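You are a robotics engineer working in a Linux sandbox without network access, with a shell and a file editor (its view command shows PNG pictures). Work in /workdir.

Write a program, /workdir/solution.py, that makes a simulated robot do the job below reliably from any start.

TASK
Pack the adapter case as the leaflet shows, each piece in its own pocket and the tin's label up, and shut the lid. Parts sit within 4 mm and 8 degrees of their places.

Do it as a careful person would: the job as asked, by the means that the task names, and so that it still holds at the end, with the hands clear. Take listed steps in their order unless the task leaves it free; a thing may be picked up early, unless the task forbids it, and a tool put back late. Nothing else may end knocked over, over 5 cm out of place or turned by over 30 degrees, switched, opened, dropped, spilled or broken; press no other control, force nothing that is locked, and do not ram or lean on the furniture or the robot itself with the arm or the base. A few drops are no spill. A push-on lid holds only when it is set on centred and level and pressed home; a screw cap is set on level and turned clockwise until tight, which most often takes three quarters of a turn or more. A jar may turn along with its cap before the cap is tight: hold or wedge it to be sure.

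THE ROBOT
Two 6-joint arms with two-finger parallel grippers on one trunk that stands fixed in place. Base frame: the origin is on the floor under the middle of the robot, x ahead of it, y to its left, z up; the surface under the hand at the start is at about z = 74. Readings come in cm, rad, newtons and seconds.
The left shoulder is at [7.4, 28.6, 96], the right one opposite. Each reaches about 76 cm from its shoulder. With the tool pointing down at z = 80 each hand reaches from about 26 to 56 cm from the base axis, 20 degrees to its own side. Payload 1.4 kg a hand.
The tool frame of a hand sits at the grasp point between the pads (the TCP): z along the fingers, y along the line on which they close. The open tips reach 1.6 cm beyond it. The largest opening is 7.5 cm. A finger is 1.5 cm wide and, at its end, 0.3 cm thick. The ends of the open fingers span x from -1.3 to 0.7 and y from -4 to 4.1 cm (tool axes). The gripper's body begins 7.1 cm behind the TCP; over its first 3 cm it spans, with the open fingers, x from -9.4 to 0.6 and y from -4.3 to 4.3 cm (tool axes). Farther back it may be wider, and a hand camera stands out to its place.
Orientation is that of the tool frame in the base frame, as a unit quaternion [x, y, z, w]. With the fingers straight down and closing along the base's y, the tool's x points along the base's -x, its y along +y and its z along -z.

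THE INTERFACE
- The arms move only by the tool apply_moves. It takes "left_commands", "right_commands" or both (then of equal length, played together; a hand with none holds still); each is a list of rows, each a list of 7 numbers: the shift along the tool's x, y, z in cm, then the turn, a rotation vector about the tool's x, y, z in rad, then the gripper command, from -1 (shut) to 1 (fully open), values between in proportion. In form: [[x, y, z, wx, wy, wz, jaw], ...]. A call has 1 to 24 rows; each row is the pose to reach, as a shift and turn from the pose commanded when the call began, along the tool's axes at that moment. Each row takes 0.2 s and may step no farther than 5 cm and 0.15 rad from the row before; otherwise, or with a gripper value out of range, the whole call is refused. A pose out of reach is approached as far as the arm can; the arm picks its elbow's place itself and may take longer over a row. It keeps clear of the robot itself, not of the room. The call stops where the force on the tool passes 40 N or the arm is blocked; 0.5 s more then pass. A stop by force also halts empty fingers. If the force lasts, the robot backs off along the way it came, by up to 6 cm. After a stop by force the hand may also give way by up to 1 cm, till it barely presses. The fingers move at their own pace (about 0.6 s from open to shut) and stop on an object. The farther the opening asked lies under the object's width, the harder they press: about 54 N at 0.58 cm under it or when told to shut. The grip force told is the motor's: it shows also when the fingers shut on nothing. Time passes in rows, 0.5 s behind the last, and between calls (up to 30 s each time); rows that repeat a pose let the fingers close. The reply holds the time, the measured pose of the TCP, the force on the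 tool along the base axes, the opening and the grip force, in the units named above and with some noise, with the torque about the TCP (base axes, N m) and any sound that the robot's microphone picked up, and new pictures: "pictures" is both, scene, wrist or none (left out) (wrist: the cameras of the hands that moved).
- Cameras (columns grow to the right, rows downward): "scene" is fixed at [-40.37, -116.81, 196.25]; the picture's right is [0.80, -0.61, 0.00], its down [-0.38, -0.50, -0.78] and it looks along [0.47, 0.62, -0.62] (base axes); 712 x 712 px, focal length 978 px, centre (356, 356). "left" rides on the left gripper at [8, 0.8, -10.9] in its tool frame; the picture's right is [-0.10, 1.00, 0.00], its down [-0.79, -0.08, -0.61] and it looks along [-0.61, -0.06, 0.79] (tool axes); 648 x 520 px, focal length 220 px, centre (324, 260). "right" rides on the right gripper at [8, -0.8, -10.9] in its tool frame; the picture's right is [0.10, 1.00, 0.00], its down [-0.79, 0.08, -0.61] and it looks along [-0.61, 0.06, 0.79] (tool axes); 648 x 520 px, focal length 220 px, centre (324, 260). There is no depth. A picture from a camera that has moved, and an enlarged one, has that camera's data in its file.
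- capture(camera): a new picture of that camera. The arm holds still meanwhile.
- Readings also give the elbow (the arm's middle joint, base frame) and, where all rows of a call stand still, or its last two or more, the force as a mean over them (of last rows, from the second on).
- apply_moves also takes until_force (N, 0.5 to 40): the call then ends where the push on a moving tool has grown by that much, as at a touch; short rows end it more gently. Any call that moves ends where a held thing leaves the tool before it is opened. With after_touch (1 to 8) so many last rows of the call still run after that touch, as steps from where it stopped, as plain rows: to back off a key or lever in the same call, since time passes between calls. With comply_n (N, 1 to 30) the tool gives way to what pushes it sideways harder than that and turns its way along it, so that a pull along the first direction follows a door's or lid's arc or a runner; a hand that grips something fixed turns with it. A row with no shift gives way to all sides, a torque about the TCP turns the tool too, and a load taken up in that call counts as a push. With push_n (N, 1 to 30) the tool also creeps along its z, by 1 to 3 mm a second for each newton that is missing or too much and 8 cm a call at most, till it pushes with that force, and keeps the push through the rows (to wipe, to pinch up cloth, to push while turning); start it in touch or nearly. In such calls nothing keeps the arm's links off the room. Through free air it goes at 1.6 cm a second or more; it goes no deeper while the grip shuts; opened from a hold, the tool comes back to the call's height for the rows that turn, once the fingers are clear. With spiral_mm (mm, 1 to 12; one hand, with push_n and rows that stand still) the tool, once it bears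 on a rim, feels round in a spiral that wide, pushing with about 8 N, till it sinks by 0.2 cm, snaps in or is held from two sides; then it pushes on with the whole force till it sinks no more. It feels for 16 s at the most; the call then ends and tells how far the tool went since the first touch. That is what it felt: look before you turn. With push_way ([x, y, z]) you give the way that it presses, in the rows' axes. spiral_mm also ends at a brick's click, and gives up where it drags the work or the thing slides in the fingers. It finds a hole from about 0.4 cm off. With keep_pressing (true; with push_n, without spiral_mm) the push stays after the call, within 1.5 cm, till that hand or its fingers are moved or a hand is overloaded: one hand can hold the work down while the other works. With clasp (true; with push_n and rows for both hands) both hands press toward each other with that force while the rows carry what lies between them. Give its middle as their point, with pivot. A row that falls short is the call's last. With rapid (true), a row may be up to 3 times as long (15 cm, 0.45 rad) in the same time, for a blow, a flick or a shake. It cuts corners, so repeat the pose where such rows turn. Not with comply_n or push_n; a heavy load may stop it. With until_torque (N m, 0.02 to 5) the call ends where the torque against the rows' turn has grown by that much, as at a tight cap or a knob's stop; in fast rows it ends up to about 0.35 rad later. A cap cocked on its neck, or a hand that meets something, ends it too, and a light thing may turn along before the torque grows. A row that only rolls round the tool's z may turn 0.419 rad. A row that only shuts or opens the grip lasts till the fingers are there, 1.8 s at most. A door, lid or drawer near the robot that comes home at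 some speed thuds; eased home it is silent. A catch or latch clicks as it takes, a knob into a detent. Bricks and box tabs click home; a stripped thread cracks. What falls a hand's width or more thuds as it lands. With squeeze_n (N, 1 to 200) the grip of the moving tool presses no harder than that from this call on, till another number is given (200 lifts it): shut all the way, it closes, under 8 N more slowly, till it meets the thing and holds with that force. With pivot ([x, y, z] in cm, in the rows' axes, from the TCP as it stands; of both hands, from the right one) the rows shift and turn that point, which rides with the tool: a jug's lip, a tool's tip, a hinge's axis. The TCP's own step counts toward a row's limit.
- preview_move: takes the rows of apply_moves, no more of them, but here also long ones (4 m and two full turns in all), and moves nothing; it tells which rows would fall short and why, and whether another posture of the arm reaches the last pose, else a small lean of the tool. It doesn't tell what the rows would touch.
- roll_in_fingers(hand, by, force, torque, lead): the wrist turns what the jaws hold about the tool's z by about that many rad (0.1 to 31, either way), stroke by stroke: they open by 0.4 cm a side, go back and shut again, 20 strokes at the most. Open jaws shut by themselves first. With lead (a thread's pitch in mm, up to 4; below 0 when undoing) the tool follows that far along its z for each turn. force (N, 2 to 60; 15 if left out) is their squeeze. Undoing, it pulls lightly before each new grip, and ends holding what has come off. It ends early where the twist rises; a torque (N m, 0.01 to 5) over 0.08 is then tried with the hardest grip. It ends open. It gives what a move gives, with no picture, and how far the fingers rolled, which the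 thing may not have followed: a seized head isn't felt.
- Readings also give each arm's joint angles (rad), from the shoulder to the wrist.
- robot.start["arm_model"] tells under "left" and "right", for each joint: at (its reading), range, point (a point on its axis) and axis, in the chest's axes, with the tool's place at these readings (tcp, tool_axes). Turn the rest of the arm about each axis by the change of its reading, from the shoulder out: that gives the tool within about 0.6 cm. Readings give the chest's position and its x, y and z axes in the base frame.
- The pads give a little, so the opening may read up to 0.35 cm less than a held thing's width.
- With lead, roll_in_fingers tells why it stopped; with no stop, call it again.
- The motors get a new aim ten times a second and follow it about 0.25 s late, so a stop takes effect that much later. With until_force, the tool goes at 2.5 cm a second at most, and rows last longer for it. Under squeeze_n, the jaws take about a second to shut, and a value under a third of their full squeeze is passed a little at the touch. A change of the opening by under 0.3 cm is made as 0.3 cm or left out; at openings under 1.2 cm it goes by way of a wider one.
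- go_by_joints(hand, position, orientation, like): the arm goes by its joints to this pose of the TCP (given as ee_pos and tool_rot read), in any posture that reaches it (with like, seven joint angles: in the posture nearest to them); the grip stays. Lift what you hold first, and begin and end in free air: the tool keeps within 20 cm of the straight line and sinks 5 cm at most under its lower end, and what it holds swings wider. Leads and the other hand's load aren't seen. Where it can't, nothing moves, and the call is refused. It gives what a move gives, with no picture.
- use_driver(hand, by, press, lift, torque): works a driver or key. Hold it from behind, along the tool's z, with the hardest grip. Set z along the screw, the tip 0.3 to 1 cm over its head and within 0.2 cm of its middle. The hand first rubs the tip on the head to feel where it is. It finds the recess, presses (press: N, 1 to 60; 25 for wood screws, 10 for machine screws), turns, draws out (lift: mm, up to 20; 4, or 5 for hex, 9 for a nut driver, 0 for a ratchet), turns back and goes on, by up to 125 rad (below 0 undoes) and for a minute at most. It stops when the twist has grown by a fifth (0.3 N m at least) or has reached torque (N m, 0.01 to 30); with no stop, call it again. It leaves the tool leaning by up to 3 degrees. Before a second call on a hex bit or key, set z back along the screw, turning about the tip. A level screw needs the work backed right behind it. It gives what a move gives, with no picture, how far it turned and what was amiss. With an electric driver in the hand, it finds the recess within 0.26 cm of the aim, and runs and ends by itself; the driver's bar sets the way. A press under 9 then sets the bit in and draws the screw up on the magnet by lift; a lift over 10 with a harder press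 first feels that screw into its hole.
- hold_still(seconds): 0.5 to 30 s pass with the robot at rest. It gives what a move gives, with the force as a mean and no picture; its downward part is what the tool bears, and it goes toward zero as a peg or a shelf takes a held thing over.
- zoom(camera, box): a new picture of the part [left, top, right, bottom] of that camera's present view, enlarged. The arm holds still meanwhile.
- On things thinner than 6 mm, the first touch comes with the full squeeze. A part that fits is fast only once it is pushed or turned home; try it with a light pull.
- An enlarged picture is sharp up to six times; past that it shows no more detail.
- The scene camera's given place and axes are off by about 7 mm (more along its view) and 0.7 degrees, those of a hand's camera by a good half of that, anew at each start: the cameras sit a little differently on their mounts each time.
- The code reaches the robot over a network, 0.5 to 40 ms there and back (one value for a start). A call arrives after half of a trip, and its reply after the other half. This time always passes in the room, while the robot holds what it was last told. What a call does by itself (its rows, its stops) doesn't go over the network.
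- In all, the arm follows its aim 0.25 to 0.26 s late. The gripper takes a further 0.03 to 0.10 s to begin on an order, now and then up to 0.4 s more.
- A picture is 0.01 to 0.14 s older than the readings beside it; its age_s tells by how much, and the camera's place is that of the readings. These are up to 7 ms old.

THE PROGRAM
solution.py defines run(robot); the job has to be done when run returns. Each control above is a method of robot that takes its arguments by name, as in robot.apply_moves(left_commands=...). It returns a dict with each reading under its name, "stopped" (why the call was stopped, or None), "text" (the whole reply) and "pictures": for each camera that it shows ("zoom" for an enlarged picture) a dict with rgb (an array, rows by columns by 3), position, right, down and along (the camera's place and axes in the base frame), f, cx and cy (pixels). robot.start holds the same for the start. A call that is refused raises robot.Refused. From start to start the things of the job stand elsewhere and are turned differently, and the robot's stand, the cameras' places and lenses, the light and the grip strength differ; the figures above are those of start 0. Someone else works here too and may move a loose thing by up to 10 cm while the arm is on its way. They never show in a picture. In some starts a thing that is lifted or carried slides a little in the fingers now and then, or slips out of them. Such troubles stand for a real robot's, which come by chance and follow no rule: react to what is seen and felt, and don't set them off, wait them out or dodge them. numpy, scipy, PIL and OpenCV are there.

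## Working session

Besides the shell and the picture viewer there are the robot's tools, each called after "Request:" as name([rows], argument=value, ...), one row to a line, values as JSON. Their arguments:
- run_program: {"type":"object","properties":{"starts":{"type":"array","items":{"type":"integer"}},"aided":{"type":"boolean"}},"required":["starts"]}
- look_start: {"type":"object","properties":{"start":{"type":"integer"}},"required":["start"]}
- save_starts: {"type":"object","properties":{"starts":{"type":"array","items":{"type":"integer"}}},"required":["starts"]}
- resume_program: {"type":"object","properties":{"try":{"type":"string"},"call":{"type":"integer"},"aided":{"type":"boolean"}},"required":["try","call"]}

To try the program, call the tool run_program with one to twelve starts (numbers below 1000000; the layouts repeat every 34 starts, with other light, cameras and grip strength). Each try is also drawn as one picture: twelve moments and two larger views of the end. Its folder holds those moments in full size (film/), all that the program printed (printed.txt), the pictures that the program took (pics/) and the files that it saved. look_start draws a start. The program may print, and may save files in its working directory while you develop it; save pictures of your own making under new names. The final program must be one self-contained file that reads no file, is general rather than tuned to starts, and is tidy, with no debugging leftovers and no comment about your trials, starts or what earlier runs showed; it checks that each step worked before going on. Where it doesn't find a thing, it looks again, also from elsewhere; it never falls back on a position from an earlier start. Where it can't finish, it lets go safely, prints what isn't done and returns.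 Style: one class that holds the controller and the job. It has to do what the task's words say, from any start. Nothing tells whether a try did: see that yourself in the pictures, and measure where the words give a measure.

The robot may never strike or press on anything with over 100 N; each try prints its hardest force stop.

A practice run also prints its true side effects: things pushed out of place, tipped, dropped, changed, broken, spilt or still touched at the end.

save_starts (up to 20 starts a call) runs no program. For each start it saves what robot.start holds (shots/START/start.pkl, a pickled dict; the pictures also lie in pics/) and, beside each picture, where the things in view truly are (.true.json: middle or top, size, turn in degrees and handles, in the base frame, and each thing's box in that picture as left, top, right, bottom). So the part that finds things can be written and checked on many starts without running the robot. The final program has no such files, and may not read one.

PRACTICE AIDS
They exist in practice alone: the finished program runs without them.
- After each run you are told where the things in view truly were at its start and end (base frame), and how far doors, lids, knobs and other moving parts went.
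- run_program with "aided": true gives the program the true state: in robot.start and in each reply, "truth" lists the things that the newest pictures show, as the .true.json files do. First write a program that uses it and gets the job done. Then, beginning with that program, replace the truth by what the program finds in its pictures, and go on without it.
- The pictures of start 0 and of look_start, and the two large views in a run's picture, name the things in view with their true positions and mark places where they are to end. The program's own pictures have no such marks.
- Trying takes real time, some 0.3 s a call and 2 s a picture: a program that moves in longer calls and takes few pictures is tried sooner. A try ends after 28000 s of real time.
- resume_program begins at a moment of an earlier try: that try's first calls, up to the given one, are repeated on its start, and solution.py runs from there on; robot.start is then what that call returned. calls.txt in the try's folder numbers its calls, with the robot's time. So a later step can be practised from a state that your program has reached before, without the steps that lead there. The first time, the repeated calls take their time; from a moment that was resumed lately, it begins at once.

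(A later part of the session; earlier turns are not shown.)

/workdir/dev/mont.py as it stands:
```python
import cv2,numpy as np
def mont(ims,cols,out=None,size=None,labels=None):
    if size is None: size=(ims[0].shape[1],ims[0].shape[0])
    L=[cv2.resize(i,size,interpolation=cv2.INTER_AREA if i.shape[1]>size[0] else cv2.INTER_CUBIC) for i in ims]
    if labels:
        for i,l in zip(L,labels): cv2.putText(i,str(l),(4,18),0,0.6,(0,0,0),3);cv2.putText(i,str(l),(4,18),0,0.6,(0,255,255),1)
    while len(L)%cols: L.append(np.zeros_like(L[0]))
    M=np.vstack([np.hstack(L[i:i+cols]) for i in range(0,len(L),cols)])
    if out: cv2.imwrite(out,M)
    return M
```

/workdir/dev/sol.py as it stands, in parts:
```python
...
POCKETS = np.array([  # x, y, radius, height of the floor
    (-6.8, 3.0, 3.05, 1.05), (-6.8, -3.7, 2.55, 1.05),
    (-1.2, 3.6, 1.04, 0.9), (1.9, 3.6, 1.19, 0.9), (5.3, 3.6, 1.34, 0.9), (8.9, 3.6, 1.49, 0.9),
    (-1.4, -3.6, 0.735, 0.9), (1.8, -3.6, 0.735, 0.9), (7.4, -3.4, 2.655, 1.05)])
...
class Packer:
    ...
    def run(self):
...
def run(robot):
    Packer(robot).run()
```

```bash
cd /workdir/runs; for d in 040_*; do echo "$d: $(grep -c . $d/calls.txt) calls; $(stat -c %y $d/film.png | cut -c12-19); stops: $(grep -i 'stop\|left the\|slip' $d/calls.txt | cut -c1-90 | tr '\n' ';') go_by_joints at: $(grep go_by $d/calls.txt | awk '{print $2}' | tr '\n' ' ') printed: $(cat $d/printed.txt)"; done; ls 040_start307 040_start307/film; ls 040_start307/pics | wc -l
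```

```text
040_start300: 496 calls; 00:00:00; stops:  go_by_joints at:  printed: 
040_start301: 399 calls; 00:00:00; stops:  go_by_joints at:  printed: 
040_start302: 337 calls; 00:00:00; stops:  go_by_joints at:  printed: 
040_start303: 389 calls; 00:00:00; stops:  go_by_joints at:  printed: 
040_start304: 405 calls; 00:00:00; stops:  go_by_joints at: 141.2  printed: 
040_start305: 400 calls; 00:00:00; stops:  go_by_joints at: 611.5  printed: 
040_start306: 374 calls; 00:00:00; stops:  go_by_joints at: 74.5  printed: 
040_start307: 844 calls; 00:00:00; stops:  go_by_joints at: 567.6 1386.2  printed: Not done: second adapter not packed, tin not packed, lid not shut
040_start307:
calls.txt
film
film.png
pics
printed.txt
solution.py

040_start307/film:
00_0s.png
01_70s.png
02_111s.png
03_190s.png
04_272s.png
05_435s.png
06_613s.png
07_890s.png
08_1044s.png
09_1291s.png
10_1513s.png
11_1838s.png
736
```

View /workdir/runs/040_start307/film.png

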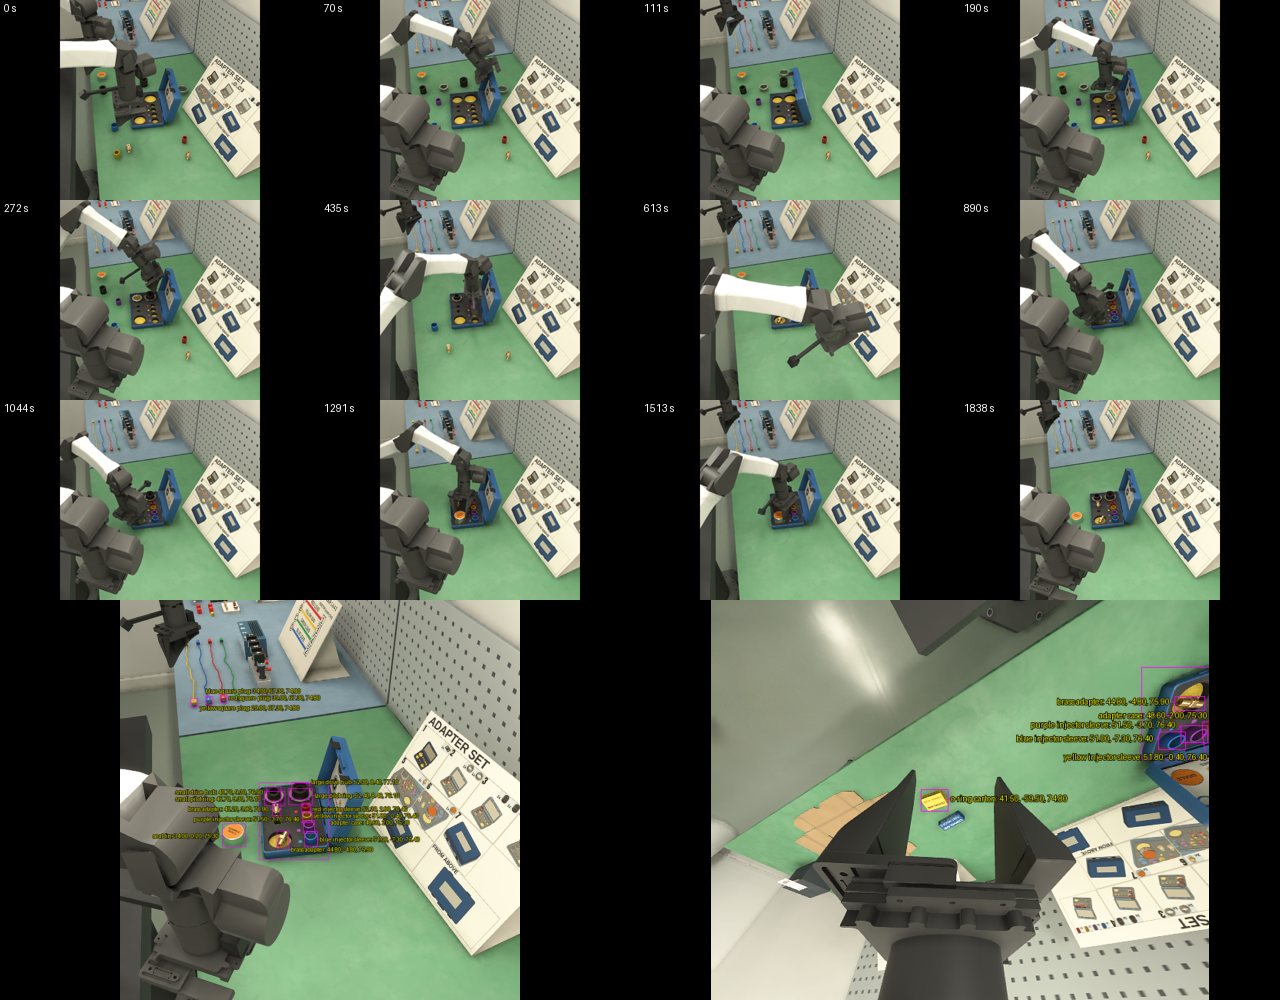

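```bash
cd /workdir; cmp solution.py dev/final_v1.py && echo unchanged
```

```text
unchanged
```

Request:
run_program(starts=[308,309])

```text
start 308: the program ran to its end; ended at 1104 s after 698 calls; force stops 0; side effects: none; picture: runs/041_start308/film.png
truly, at the start (base frame, cm): adapter case middle [34.0, 3.5, 75.3], turned -175.0 degrees; large pilot ring middle [46.0, 19.4, 75.1], turned 94.0 degrees; large drive hub middle [31.6, 35.9, 76.1], turned -14.0 degrees; small pilot ring middle [56.3, 6.9, 75.1], turned -45.0 degrees; small drive hub middle [27.0, 21.0, 75.9], turned -81.0 degrees; red injector sleeve middle [30.3, -26.5, 75.6], turned -51.0 degrees; yellow injector sleeve middle [57.9, -8.1, 75.6], turned 111.0 degrees; purple injector sleeve middle [51.5, -27.9, 75.6], turned 68.0 degrees; blue injector sleeve middle [32.9, -34.2, 75.6], turned -81.0 degrees; brass adapter middle [43.7, -24.3, 76.1], turned 174.0 degrees; brass adapter middle [40.6, -18.1, 76.1], turned -128.0 degrees; seal tin middle [37.8, 17.3, 75.3], turned -105.0 degrees; adapter case lid middle [35.2, -8.6, 83.3], turned to 105.0 degrees (shut 0.0, open 105.0); blue square plug middle [29.0, 62.3, 74.8], turned 180.0 degrees; yellow square plug middle [24.0, 62.3, 74.8], turned 180.0 degrees; red square plug middle [34.0, 62.3, 74.8], turned 180.0 degrees
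truly, at the end (base frame, cm): adapter case middle [34.0, 3.6, 75.3], turned -175.0 degrees; large pilot ring middle [41.0, 1.3, 76.1], turned 145.0 degrees; large drive hub middle [41.0, 1.3, 77.1], turned -32.0 degrees; small pilot ring middle [40.5, 7.9, 76.1], turned -54.0 degrees; small drive hub middle [40.5, 7.9, 76.9], turned -83.0 degrees; yellow injector sleeve middle [32.5, -0.3, 76.4], turned 93.0 degrees; purple injector sleeve middle [30.2, 8.6, 77.5], turned -46.0 degrees; blue injector sleeve middle [25.5, -0.9, 76.4], turned -31.0 degrees; seal tin middle [26.4, 6.2, 76.3], turned 173.0 degrees; yellow square plug middle [24.0, 62.3, 74.8], turned 180.0 degrees; blue square plug middle [29.0, 62.3, 74.8], turned 180.0 degrees; red square plug middle [34.0, 62.3, 74.8], turned 180.0 degrees; green square plug middle [39.0, 62.3, 74.8], turned 180.0 degrees; o-ring carton middle [36.5, -64.5, 74.8], turned -96.0 degrees; nozzle carton middle [45.5, -64.5, 74.9], turned -82.0 degrees; adapter case lid middle [35.2, -8.6, 83.3], turned to 105.0 degrees (shut 0.0, open 105.0)
truly, parts that move: adapter case lid turns from 0 (shut) to 105 (open) degrees: 105 at the start, 105 to 105 on the way, 105 at the end; brown mailer left inner wall turns from 90 (shut) to 0 (open) degrees: -0 at the start, -0 to -0 on the way, -0 at the end
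Not done: purple sleeve not packed, lid not shut

start 309: the program ran to its end; ended at 670 s after 375 calls; force stops 0; side effects: none; picture: runs/041_start309/film.png
truly, at the start (base frame, cm): adapter case middle [38.9, 10.5, 75.3], turned -101.0 degrees; large pilot ring middle [43.7, 45.3, 75.1], turned 156.0 degrees; large drive hub middle [41.8, 32.3, 76.1], turned 60.0 degrees; small pilot ring middle [59.2, 29.7, 75.1], turned -110.0 degrees; small drive hub middle [28.1, 26.6, 75.9], turned -83.0 degrees; red injector sleeve middle [22.2, 8.4, 75.6], turned 88.0 degrees; yellow injector sleeve middle [40.7, -9.2, 75.6], turned -65.0 degrees; purple injector sleeve middle [49.1, -22.8, 75.6], turned -177.0 degrees; blue injector sleeve middle [25.1, -15.8, 75.6], turned -30.0 degrees; brass adapter middle [41.1, -27.9, 76.1], turned -154.0 degrees; brass adapter middle [39.7, -18.1, 76.1], turned -85.0 degrees; seal tin middle [26.0, -7.3, 75.3], turned 63.0 degrees; adapter case lid middle [50.9, 8.2, 83.3], turned to 105.0 degrees (shut 0.0, open 105.0); leaflet middle [72.3, -11.9, 87.3], turned -77.0 degrees
truly, at the end (base frame, cm): adapter case middle [38.9, 10.5, 75.3], turned -101.0 degrees; large pilot ring middle [43.2, 16.6, 76.1], turned 10.0 degrees; large drive hub middle [43.2, 16.7, 77.1], turned -48.0 degrees; small drive hub middle [36.4, 17.9, 76.9], turned -145.0 degrees; red injector sleeve middle [42.7, 11.0, 76.4], turned 17.0 degrees; yellow injector sleeve middle [42.2, 8.0, 76.4], turned -38.0 degrees; purple injector sleeve middle [41.5, 4.7, 76.4], turned -102.0 degrees; blue injector sleeve middle [40.9, 1.1, 76.4], turned -8.0 degrees; brass adapter middle [35.0, 9.3, 76.9], turned -76.0 degrees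; brass adapter middle [35.6, 12.5, 76.9], turned -43.0 degrees; seal tin middle [34.2, 3.9, 76.3], turned 45.0 degrees; o-ring carton middle [36.5, -54.5, 74.8], turned -96.0 degrees; nozzle carton middle [45.5, -54.5, 74.9], turned -82.0 degrees; brown mailer left inner wall middle [33.0, -66.9, 74.1], turned to -0.0 degrees (shut 90.0, open 0.0); brown mailer left wall top middle [33.0, -70.0, 74.1], turned to -0.0 degrees (shut 90.0, open 0.0); yellow square plug middle [24.0, 72.3, 74.8], turned 180.0 degrees
truly, parts that move: adapter case lid turns from 0 (shut) to 105 (open) degrees: 105 at the start, -0 to 105 on the way, -0 at the end; brown mailer left inner wall turns from 90 (shut) to 0 (open) degrees: -0 at the start, -0 to -0 on the way, -0 at the end; brown mailer left wall top turns from 90 (shut) to 0 (open) degrees: -0 at the start, -0 to -0 on the way, -0 at the end
```

View /workdir/runs/041_start308/film.png

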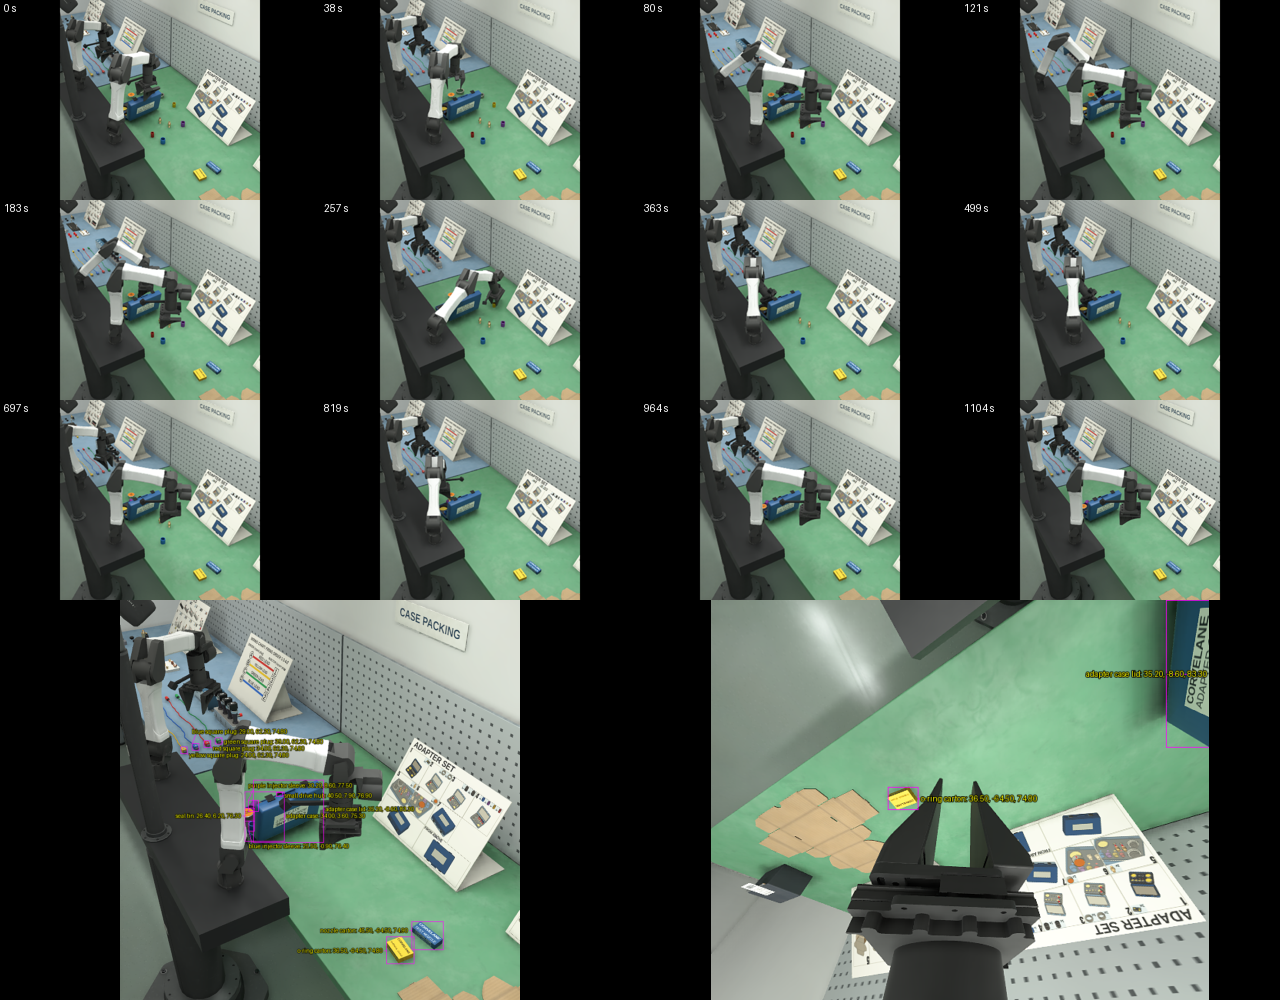

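```bash
cd /workdir/runs; for d in 041_*; do echo "$d go_by_joints: $(grep go_by $d/calls.txt | awk '{print $1"@"$2}' | tr '\n' ' ')"; done; ls 041_start308/pics | sed -n '1,6p'; cd /workdir/dev; cat > x6.py <<'E'
import numpy as np,cv2,glob
from sol import POCKETS
E={300:((51.9,-8.3,151),[(0,56.3,-14.2),(1,59.6,-8.3),(1,59.5,-8.4),(8,47.1,-1.7)]),
301:((50,-.4,97),[(0,47.8,-7.5),(0,47.8,-7.4),(3,46.3,1.1),(4,45.9,4.4),(6,53.8,-1.3),(7,53.4,1.8),(8,52.5,7.4)]),
302:((45.1,13.9,-71),[(0,45.8,21.4),(0,45.7,21.4),(1,39.3,19.2),(2,48.2,16.2),(3,49.2,13.3),(4,50.2,10.1),(5,51.4,6.7),(7,42.3,11.1),(6,41.2,14),(8,44.3,5.8)]),
303:((37.7,2.6,-85),[(0,40,9.7),(0,40.1,9.7),(1,33.3,9.1),(2,41.2,4.1),(3,41.4,1.1),(4,41.8,-2.3),(5,42,-6),(7,34.2,.5),(6,34,3.8),(8,34.9,-5.1)]),
304:((48,9.5,-179),[(0,54.8,6.6),(0,54.7,6.7),(1,54.7,13.4),(1,54.6,13.4),(2,49.2,5.9),(3,46.2,5.9),(5,39.1,5.7),(6,49.4,13.2),(7,46.1,13.2),(8,40.4,12.8)]),
305:((39.5,-3.3,-173),[(0,46.6,-5.5),(0,46.5,-5.5),(1,45.8,1.2),(2,41.1,-6.7),(8,31.7,-.7)]),
306:((37,-2,142),[(0,40.4,-8.5),(0,40.4,-8.4),(1,44.7,-3.2),(4,30.6,-1.5),(5,27.8,.8),(8,33.4,5.3)]),
309:((38.9,10.5,-101),[(0,43.2,16.6),(0,43.2,16.7),(1,36.4,17.9),(2,42.7,11),(3,42.2,8),(4,41.5,4.7),(5,40.9,1.1),(7,35,9.3),(6,35.6,12.5),(8,34.2,3.9)])}
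for s,((x,y,a),ps) in E.items():
    a=np.radians(a);Rm=np.array([[np.cos(a),-np.sin(a)],[np.sin(a),np.cos(a)]])
    print(s,len(ps),'worst mm %.1f'%(10*max(np.linalg.norm(Rm@POCKETS[i,:2]+[x,y]-[u,v]) for i,u,v in ps)))
E
python x6.py
```

```text
041_start308 go_by_joints: 228@356.5 231@358.8 234@361.2 237@363.6 240@365.9 243@368.2 246@370.5 256@389.4 263@395.4 266@397.7 269@400.0 272@402.3 275@404.6 285@423.8 287@425.8 291@429.0 294@431.3 297@433.6 300@435.9 303@438.2 306@440.5 317@460.6 320@462.9 323@465.2 326@467.4 329@469.7 332@472.0 335@474.2 346@494.8 349@497.0 352@499.3 355@501.6 358@503.9 361@506.1 365@509.3 376@529.6 379@531.9 382@534.1 385@536.4 388@538.8 391@541.0 395@544.2 405@563.7 410@571.9 413@574.2 416@576.5 419@578.7 422@580.6 424@582.6 427@584.9 434@597.1 
041_start309 go_by_joints: 122@189.2 
000_left.json
000_left.png
000_right.json
000_right.png
000_scene.json
000_scene.png
300 4 worst mm 1.5
301 7 worst mm 1.3
302 10 worst mm 1.2
303 10 worst mm 1.3
304 10 worst mm 1.7
305 5 worst mm 1.3
306 6 worst mm 1.9
309 10 worst mm 1.7
```

```bash
cd /workdir/dev; ls ../runs/041_start308/pics | grep png | sed -n '120,124p'; sed -n '222,232p;424,440p' ../runs/041_start308/calls.txt | tr '\n' ';'; cat > x7.py <<'E'
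import cv2,glob,re
from mont import mont
def pics(run,calls):
    z=[int(l.split()[0]) for l in open(f'../runs/{run}/calls.txt') if 'zoom' in l];f=sorted(glob.glob(f'../runs/{run}/pics/*zoom*.png'))
    out=[]
    for c in calls:
        i=next(i for i,k in enumerate(z) if k>=c);out.append((cv2.imread(f[min(i,len(f)-1)]),f'{run[-3:]} call {z[i]}'))
    return out
z=[int(l.split()[0]) for l in open('../runs/040_start307/calls.txt') if 'go_by' in l][0]
it=pics('041_start308',(225,229,244,300,392,420,425,428,436,442,452,470))+pics('040_start307',(z-6,z,z+4,z+8))
mont([a for a,b in it],4,'m0.png',(400,321),[b for a,b in it])
E
python x7.py
```

```text
381_zoom.png
382_zoom.png
385_zoom.png
389_zoom.png
392_zoom.png
222 344.8 s zoom;223 349.1 s apply_moves;224 352.8 s apply_moves;225 352.8 s zoom;226 354.5 s apply_moves;227 355.8 s apply_moves;228 356.5 s go_by_joints;229 356.5 s zoom;230 358.1 s apply_moves;231 358.8 s go_by_joints;232 358.8 s zoom;424 582.6 s go_by_joints;425 582.6 s zoom;426 584.2 s apply_moves;427 584.9 s go_by_joints;428 586.0 s apply_moves;429 590.2 s apply_moves;430 594.1 s apply_moves;431 594.1 s zoom;432 594.1 s zoom;433 596.4 s apply_moves;434 597.1 s go_by_joints;435 600.7 s apply_moves;436 603.8 s apply_moves;437 608.5 s apply_moves;438 608.5 s zoom;439 608.6 s zoom;440 611.7 s apply_moves;
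```

View /workdir/dev/m0.png

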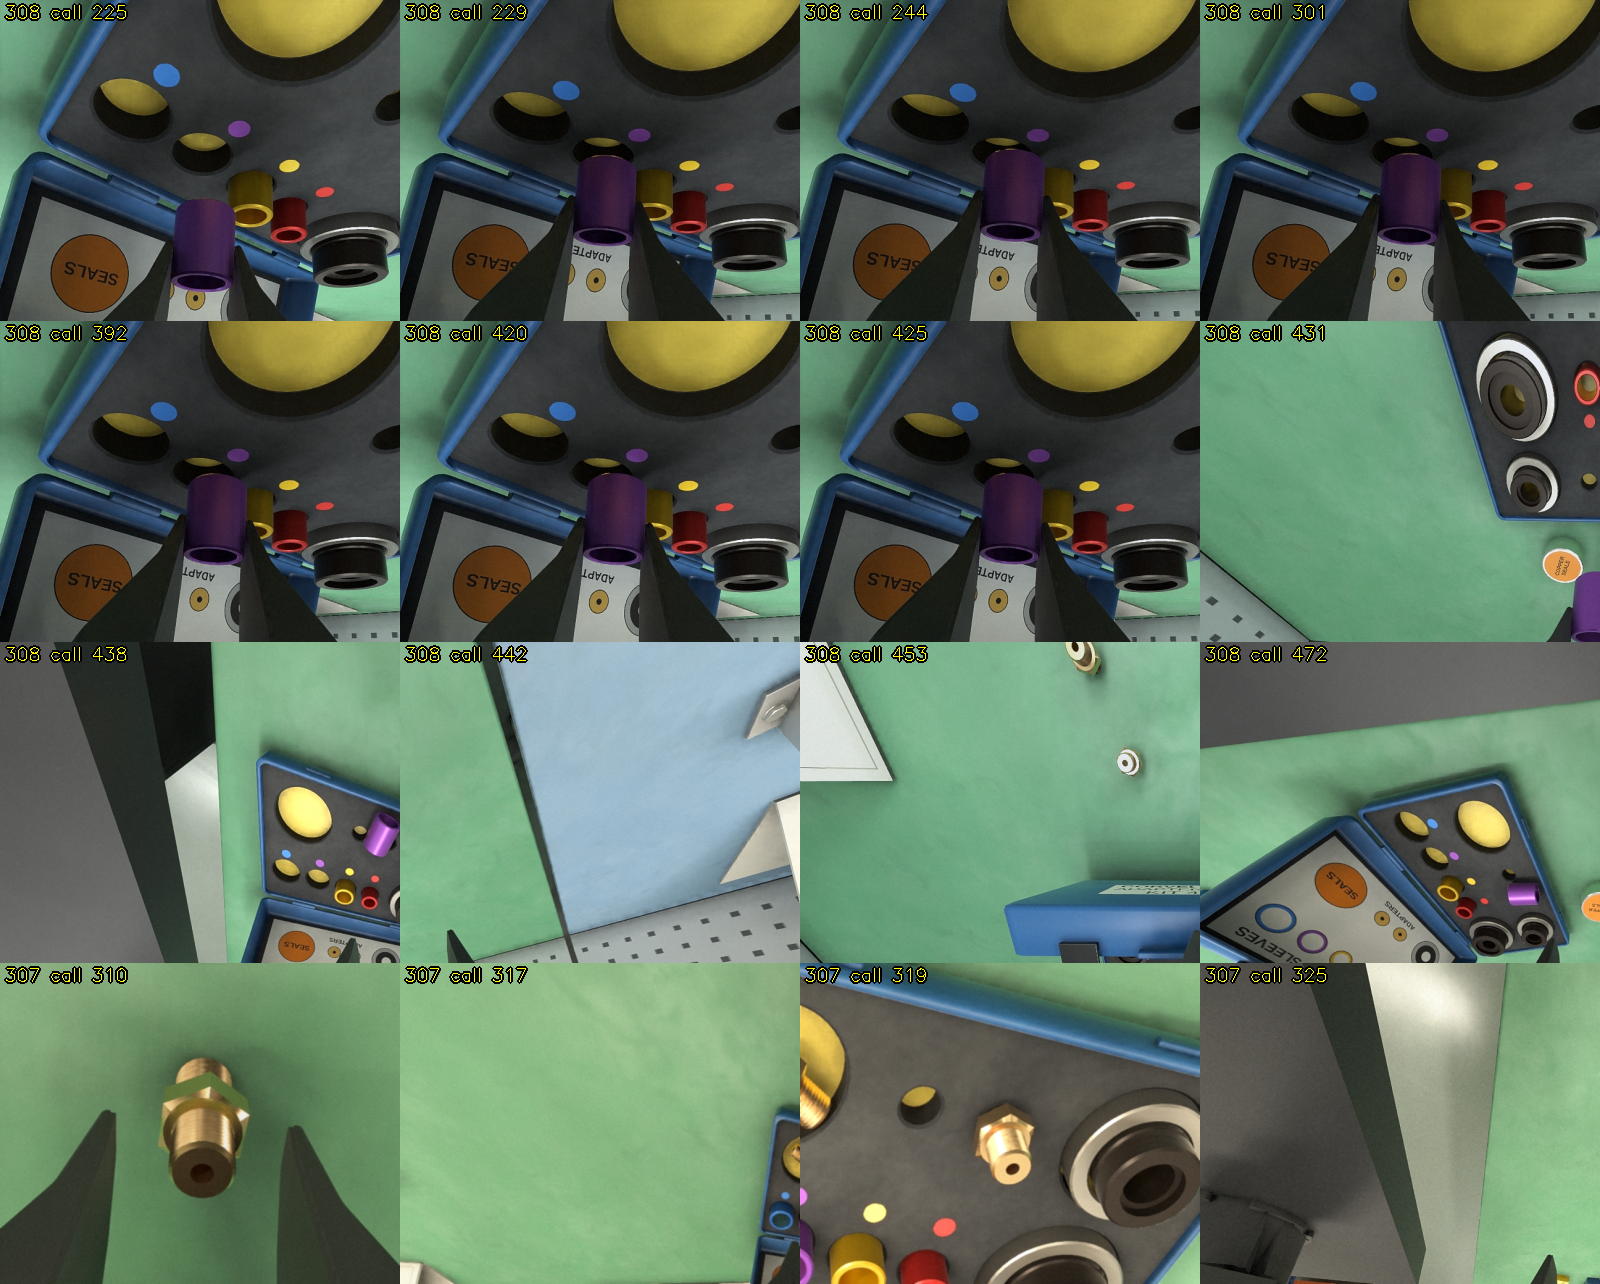

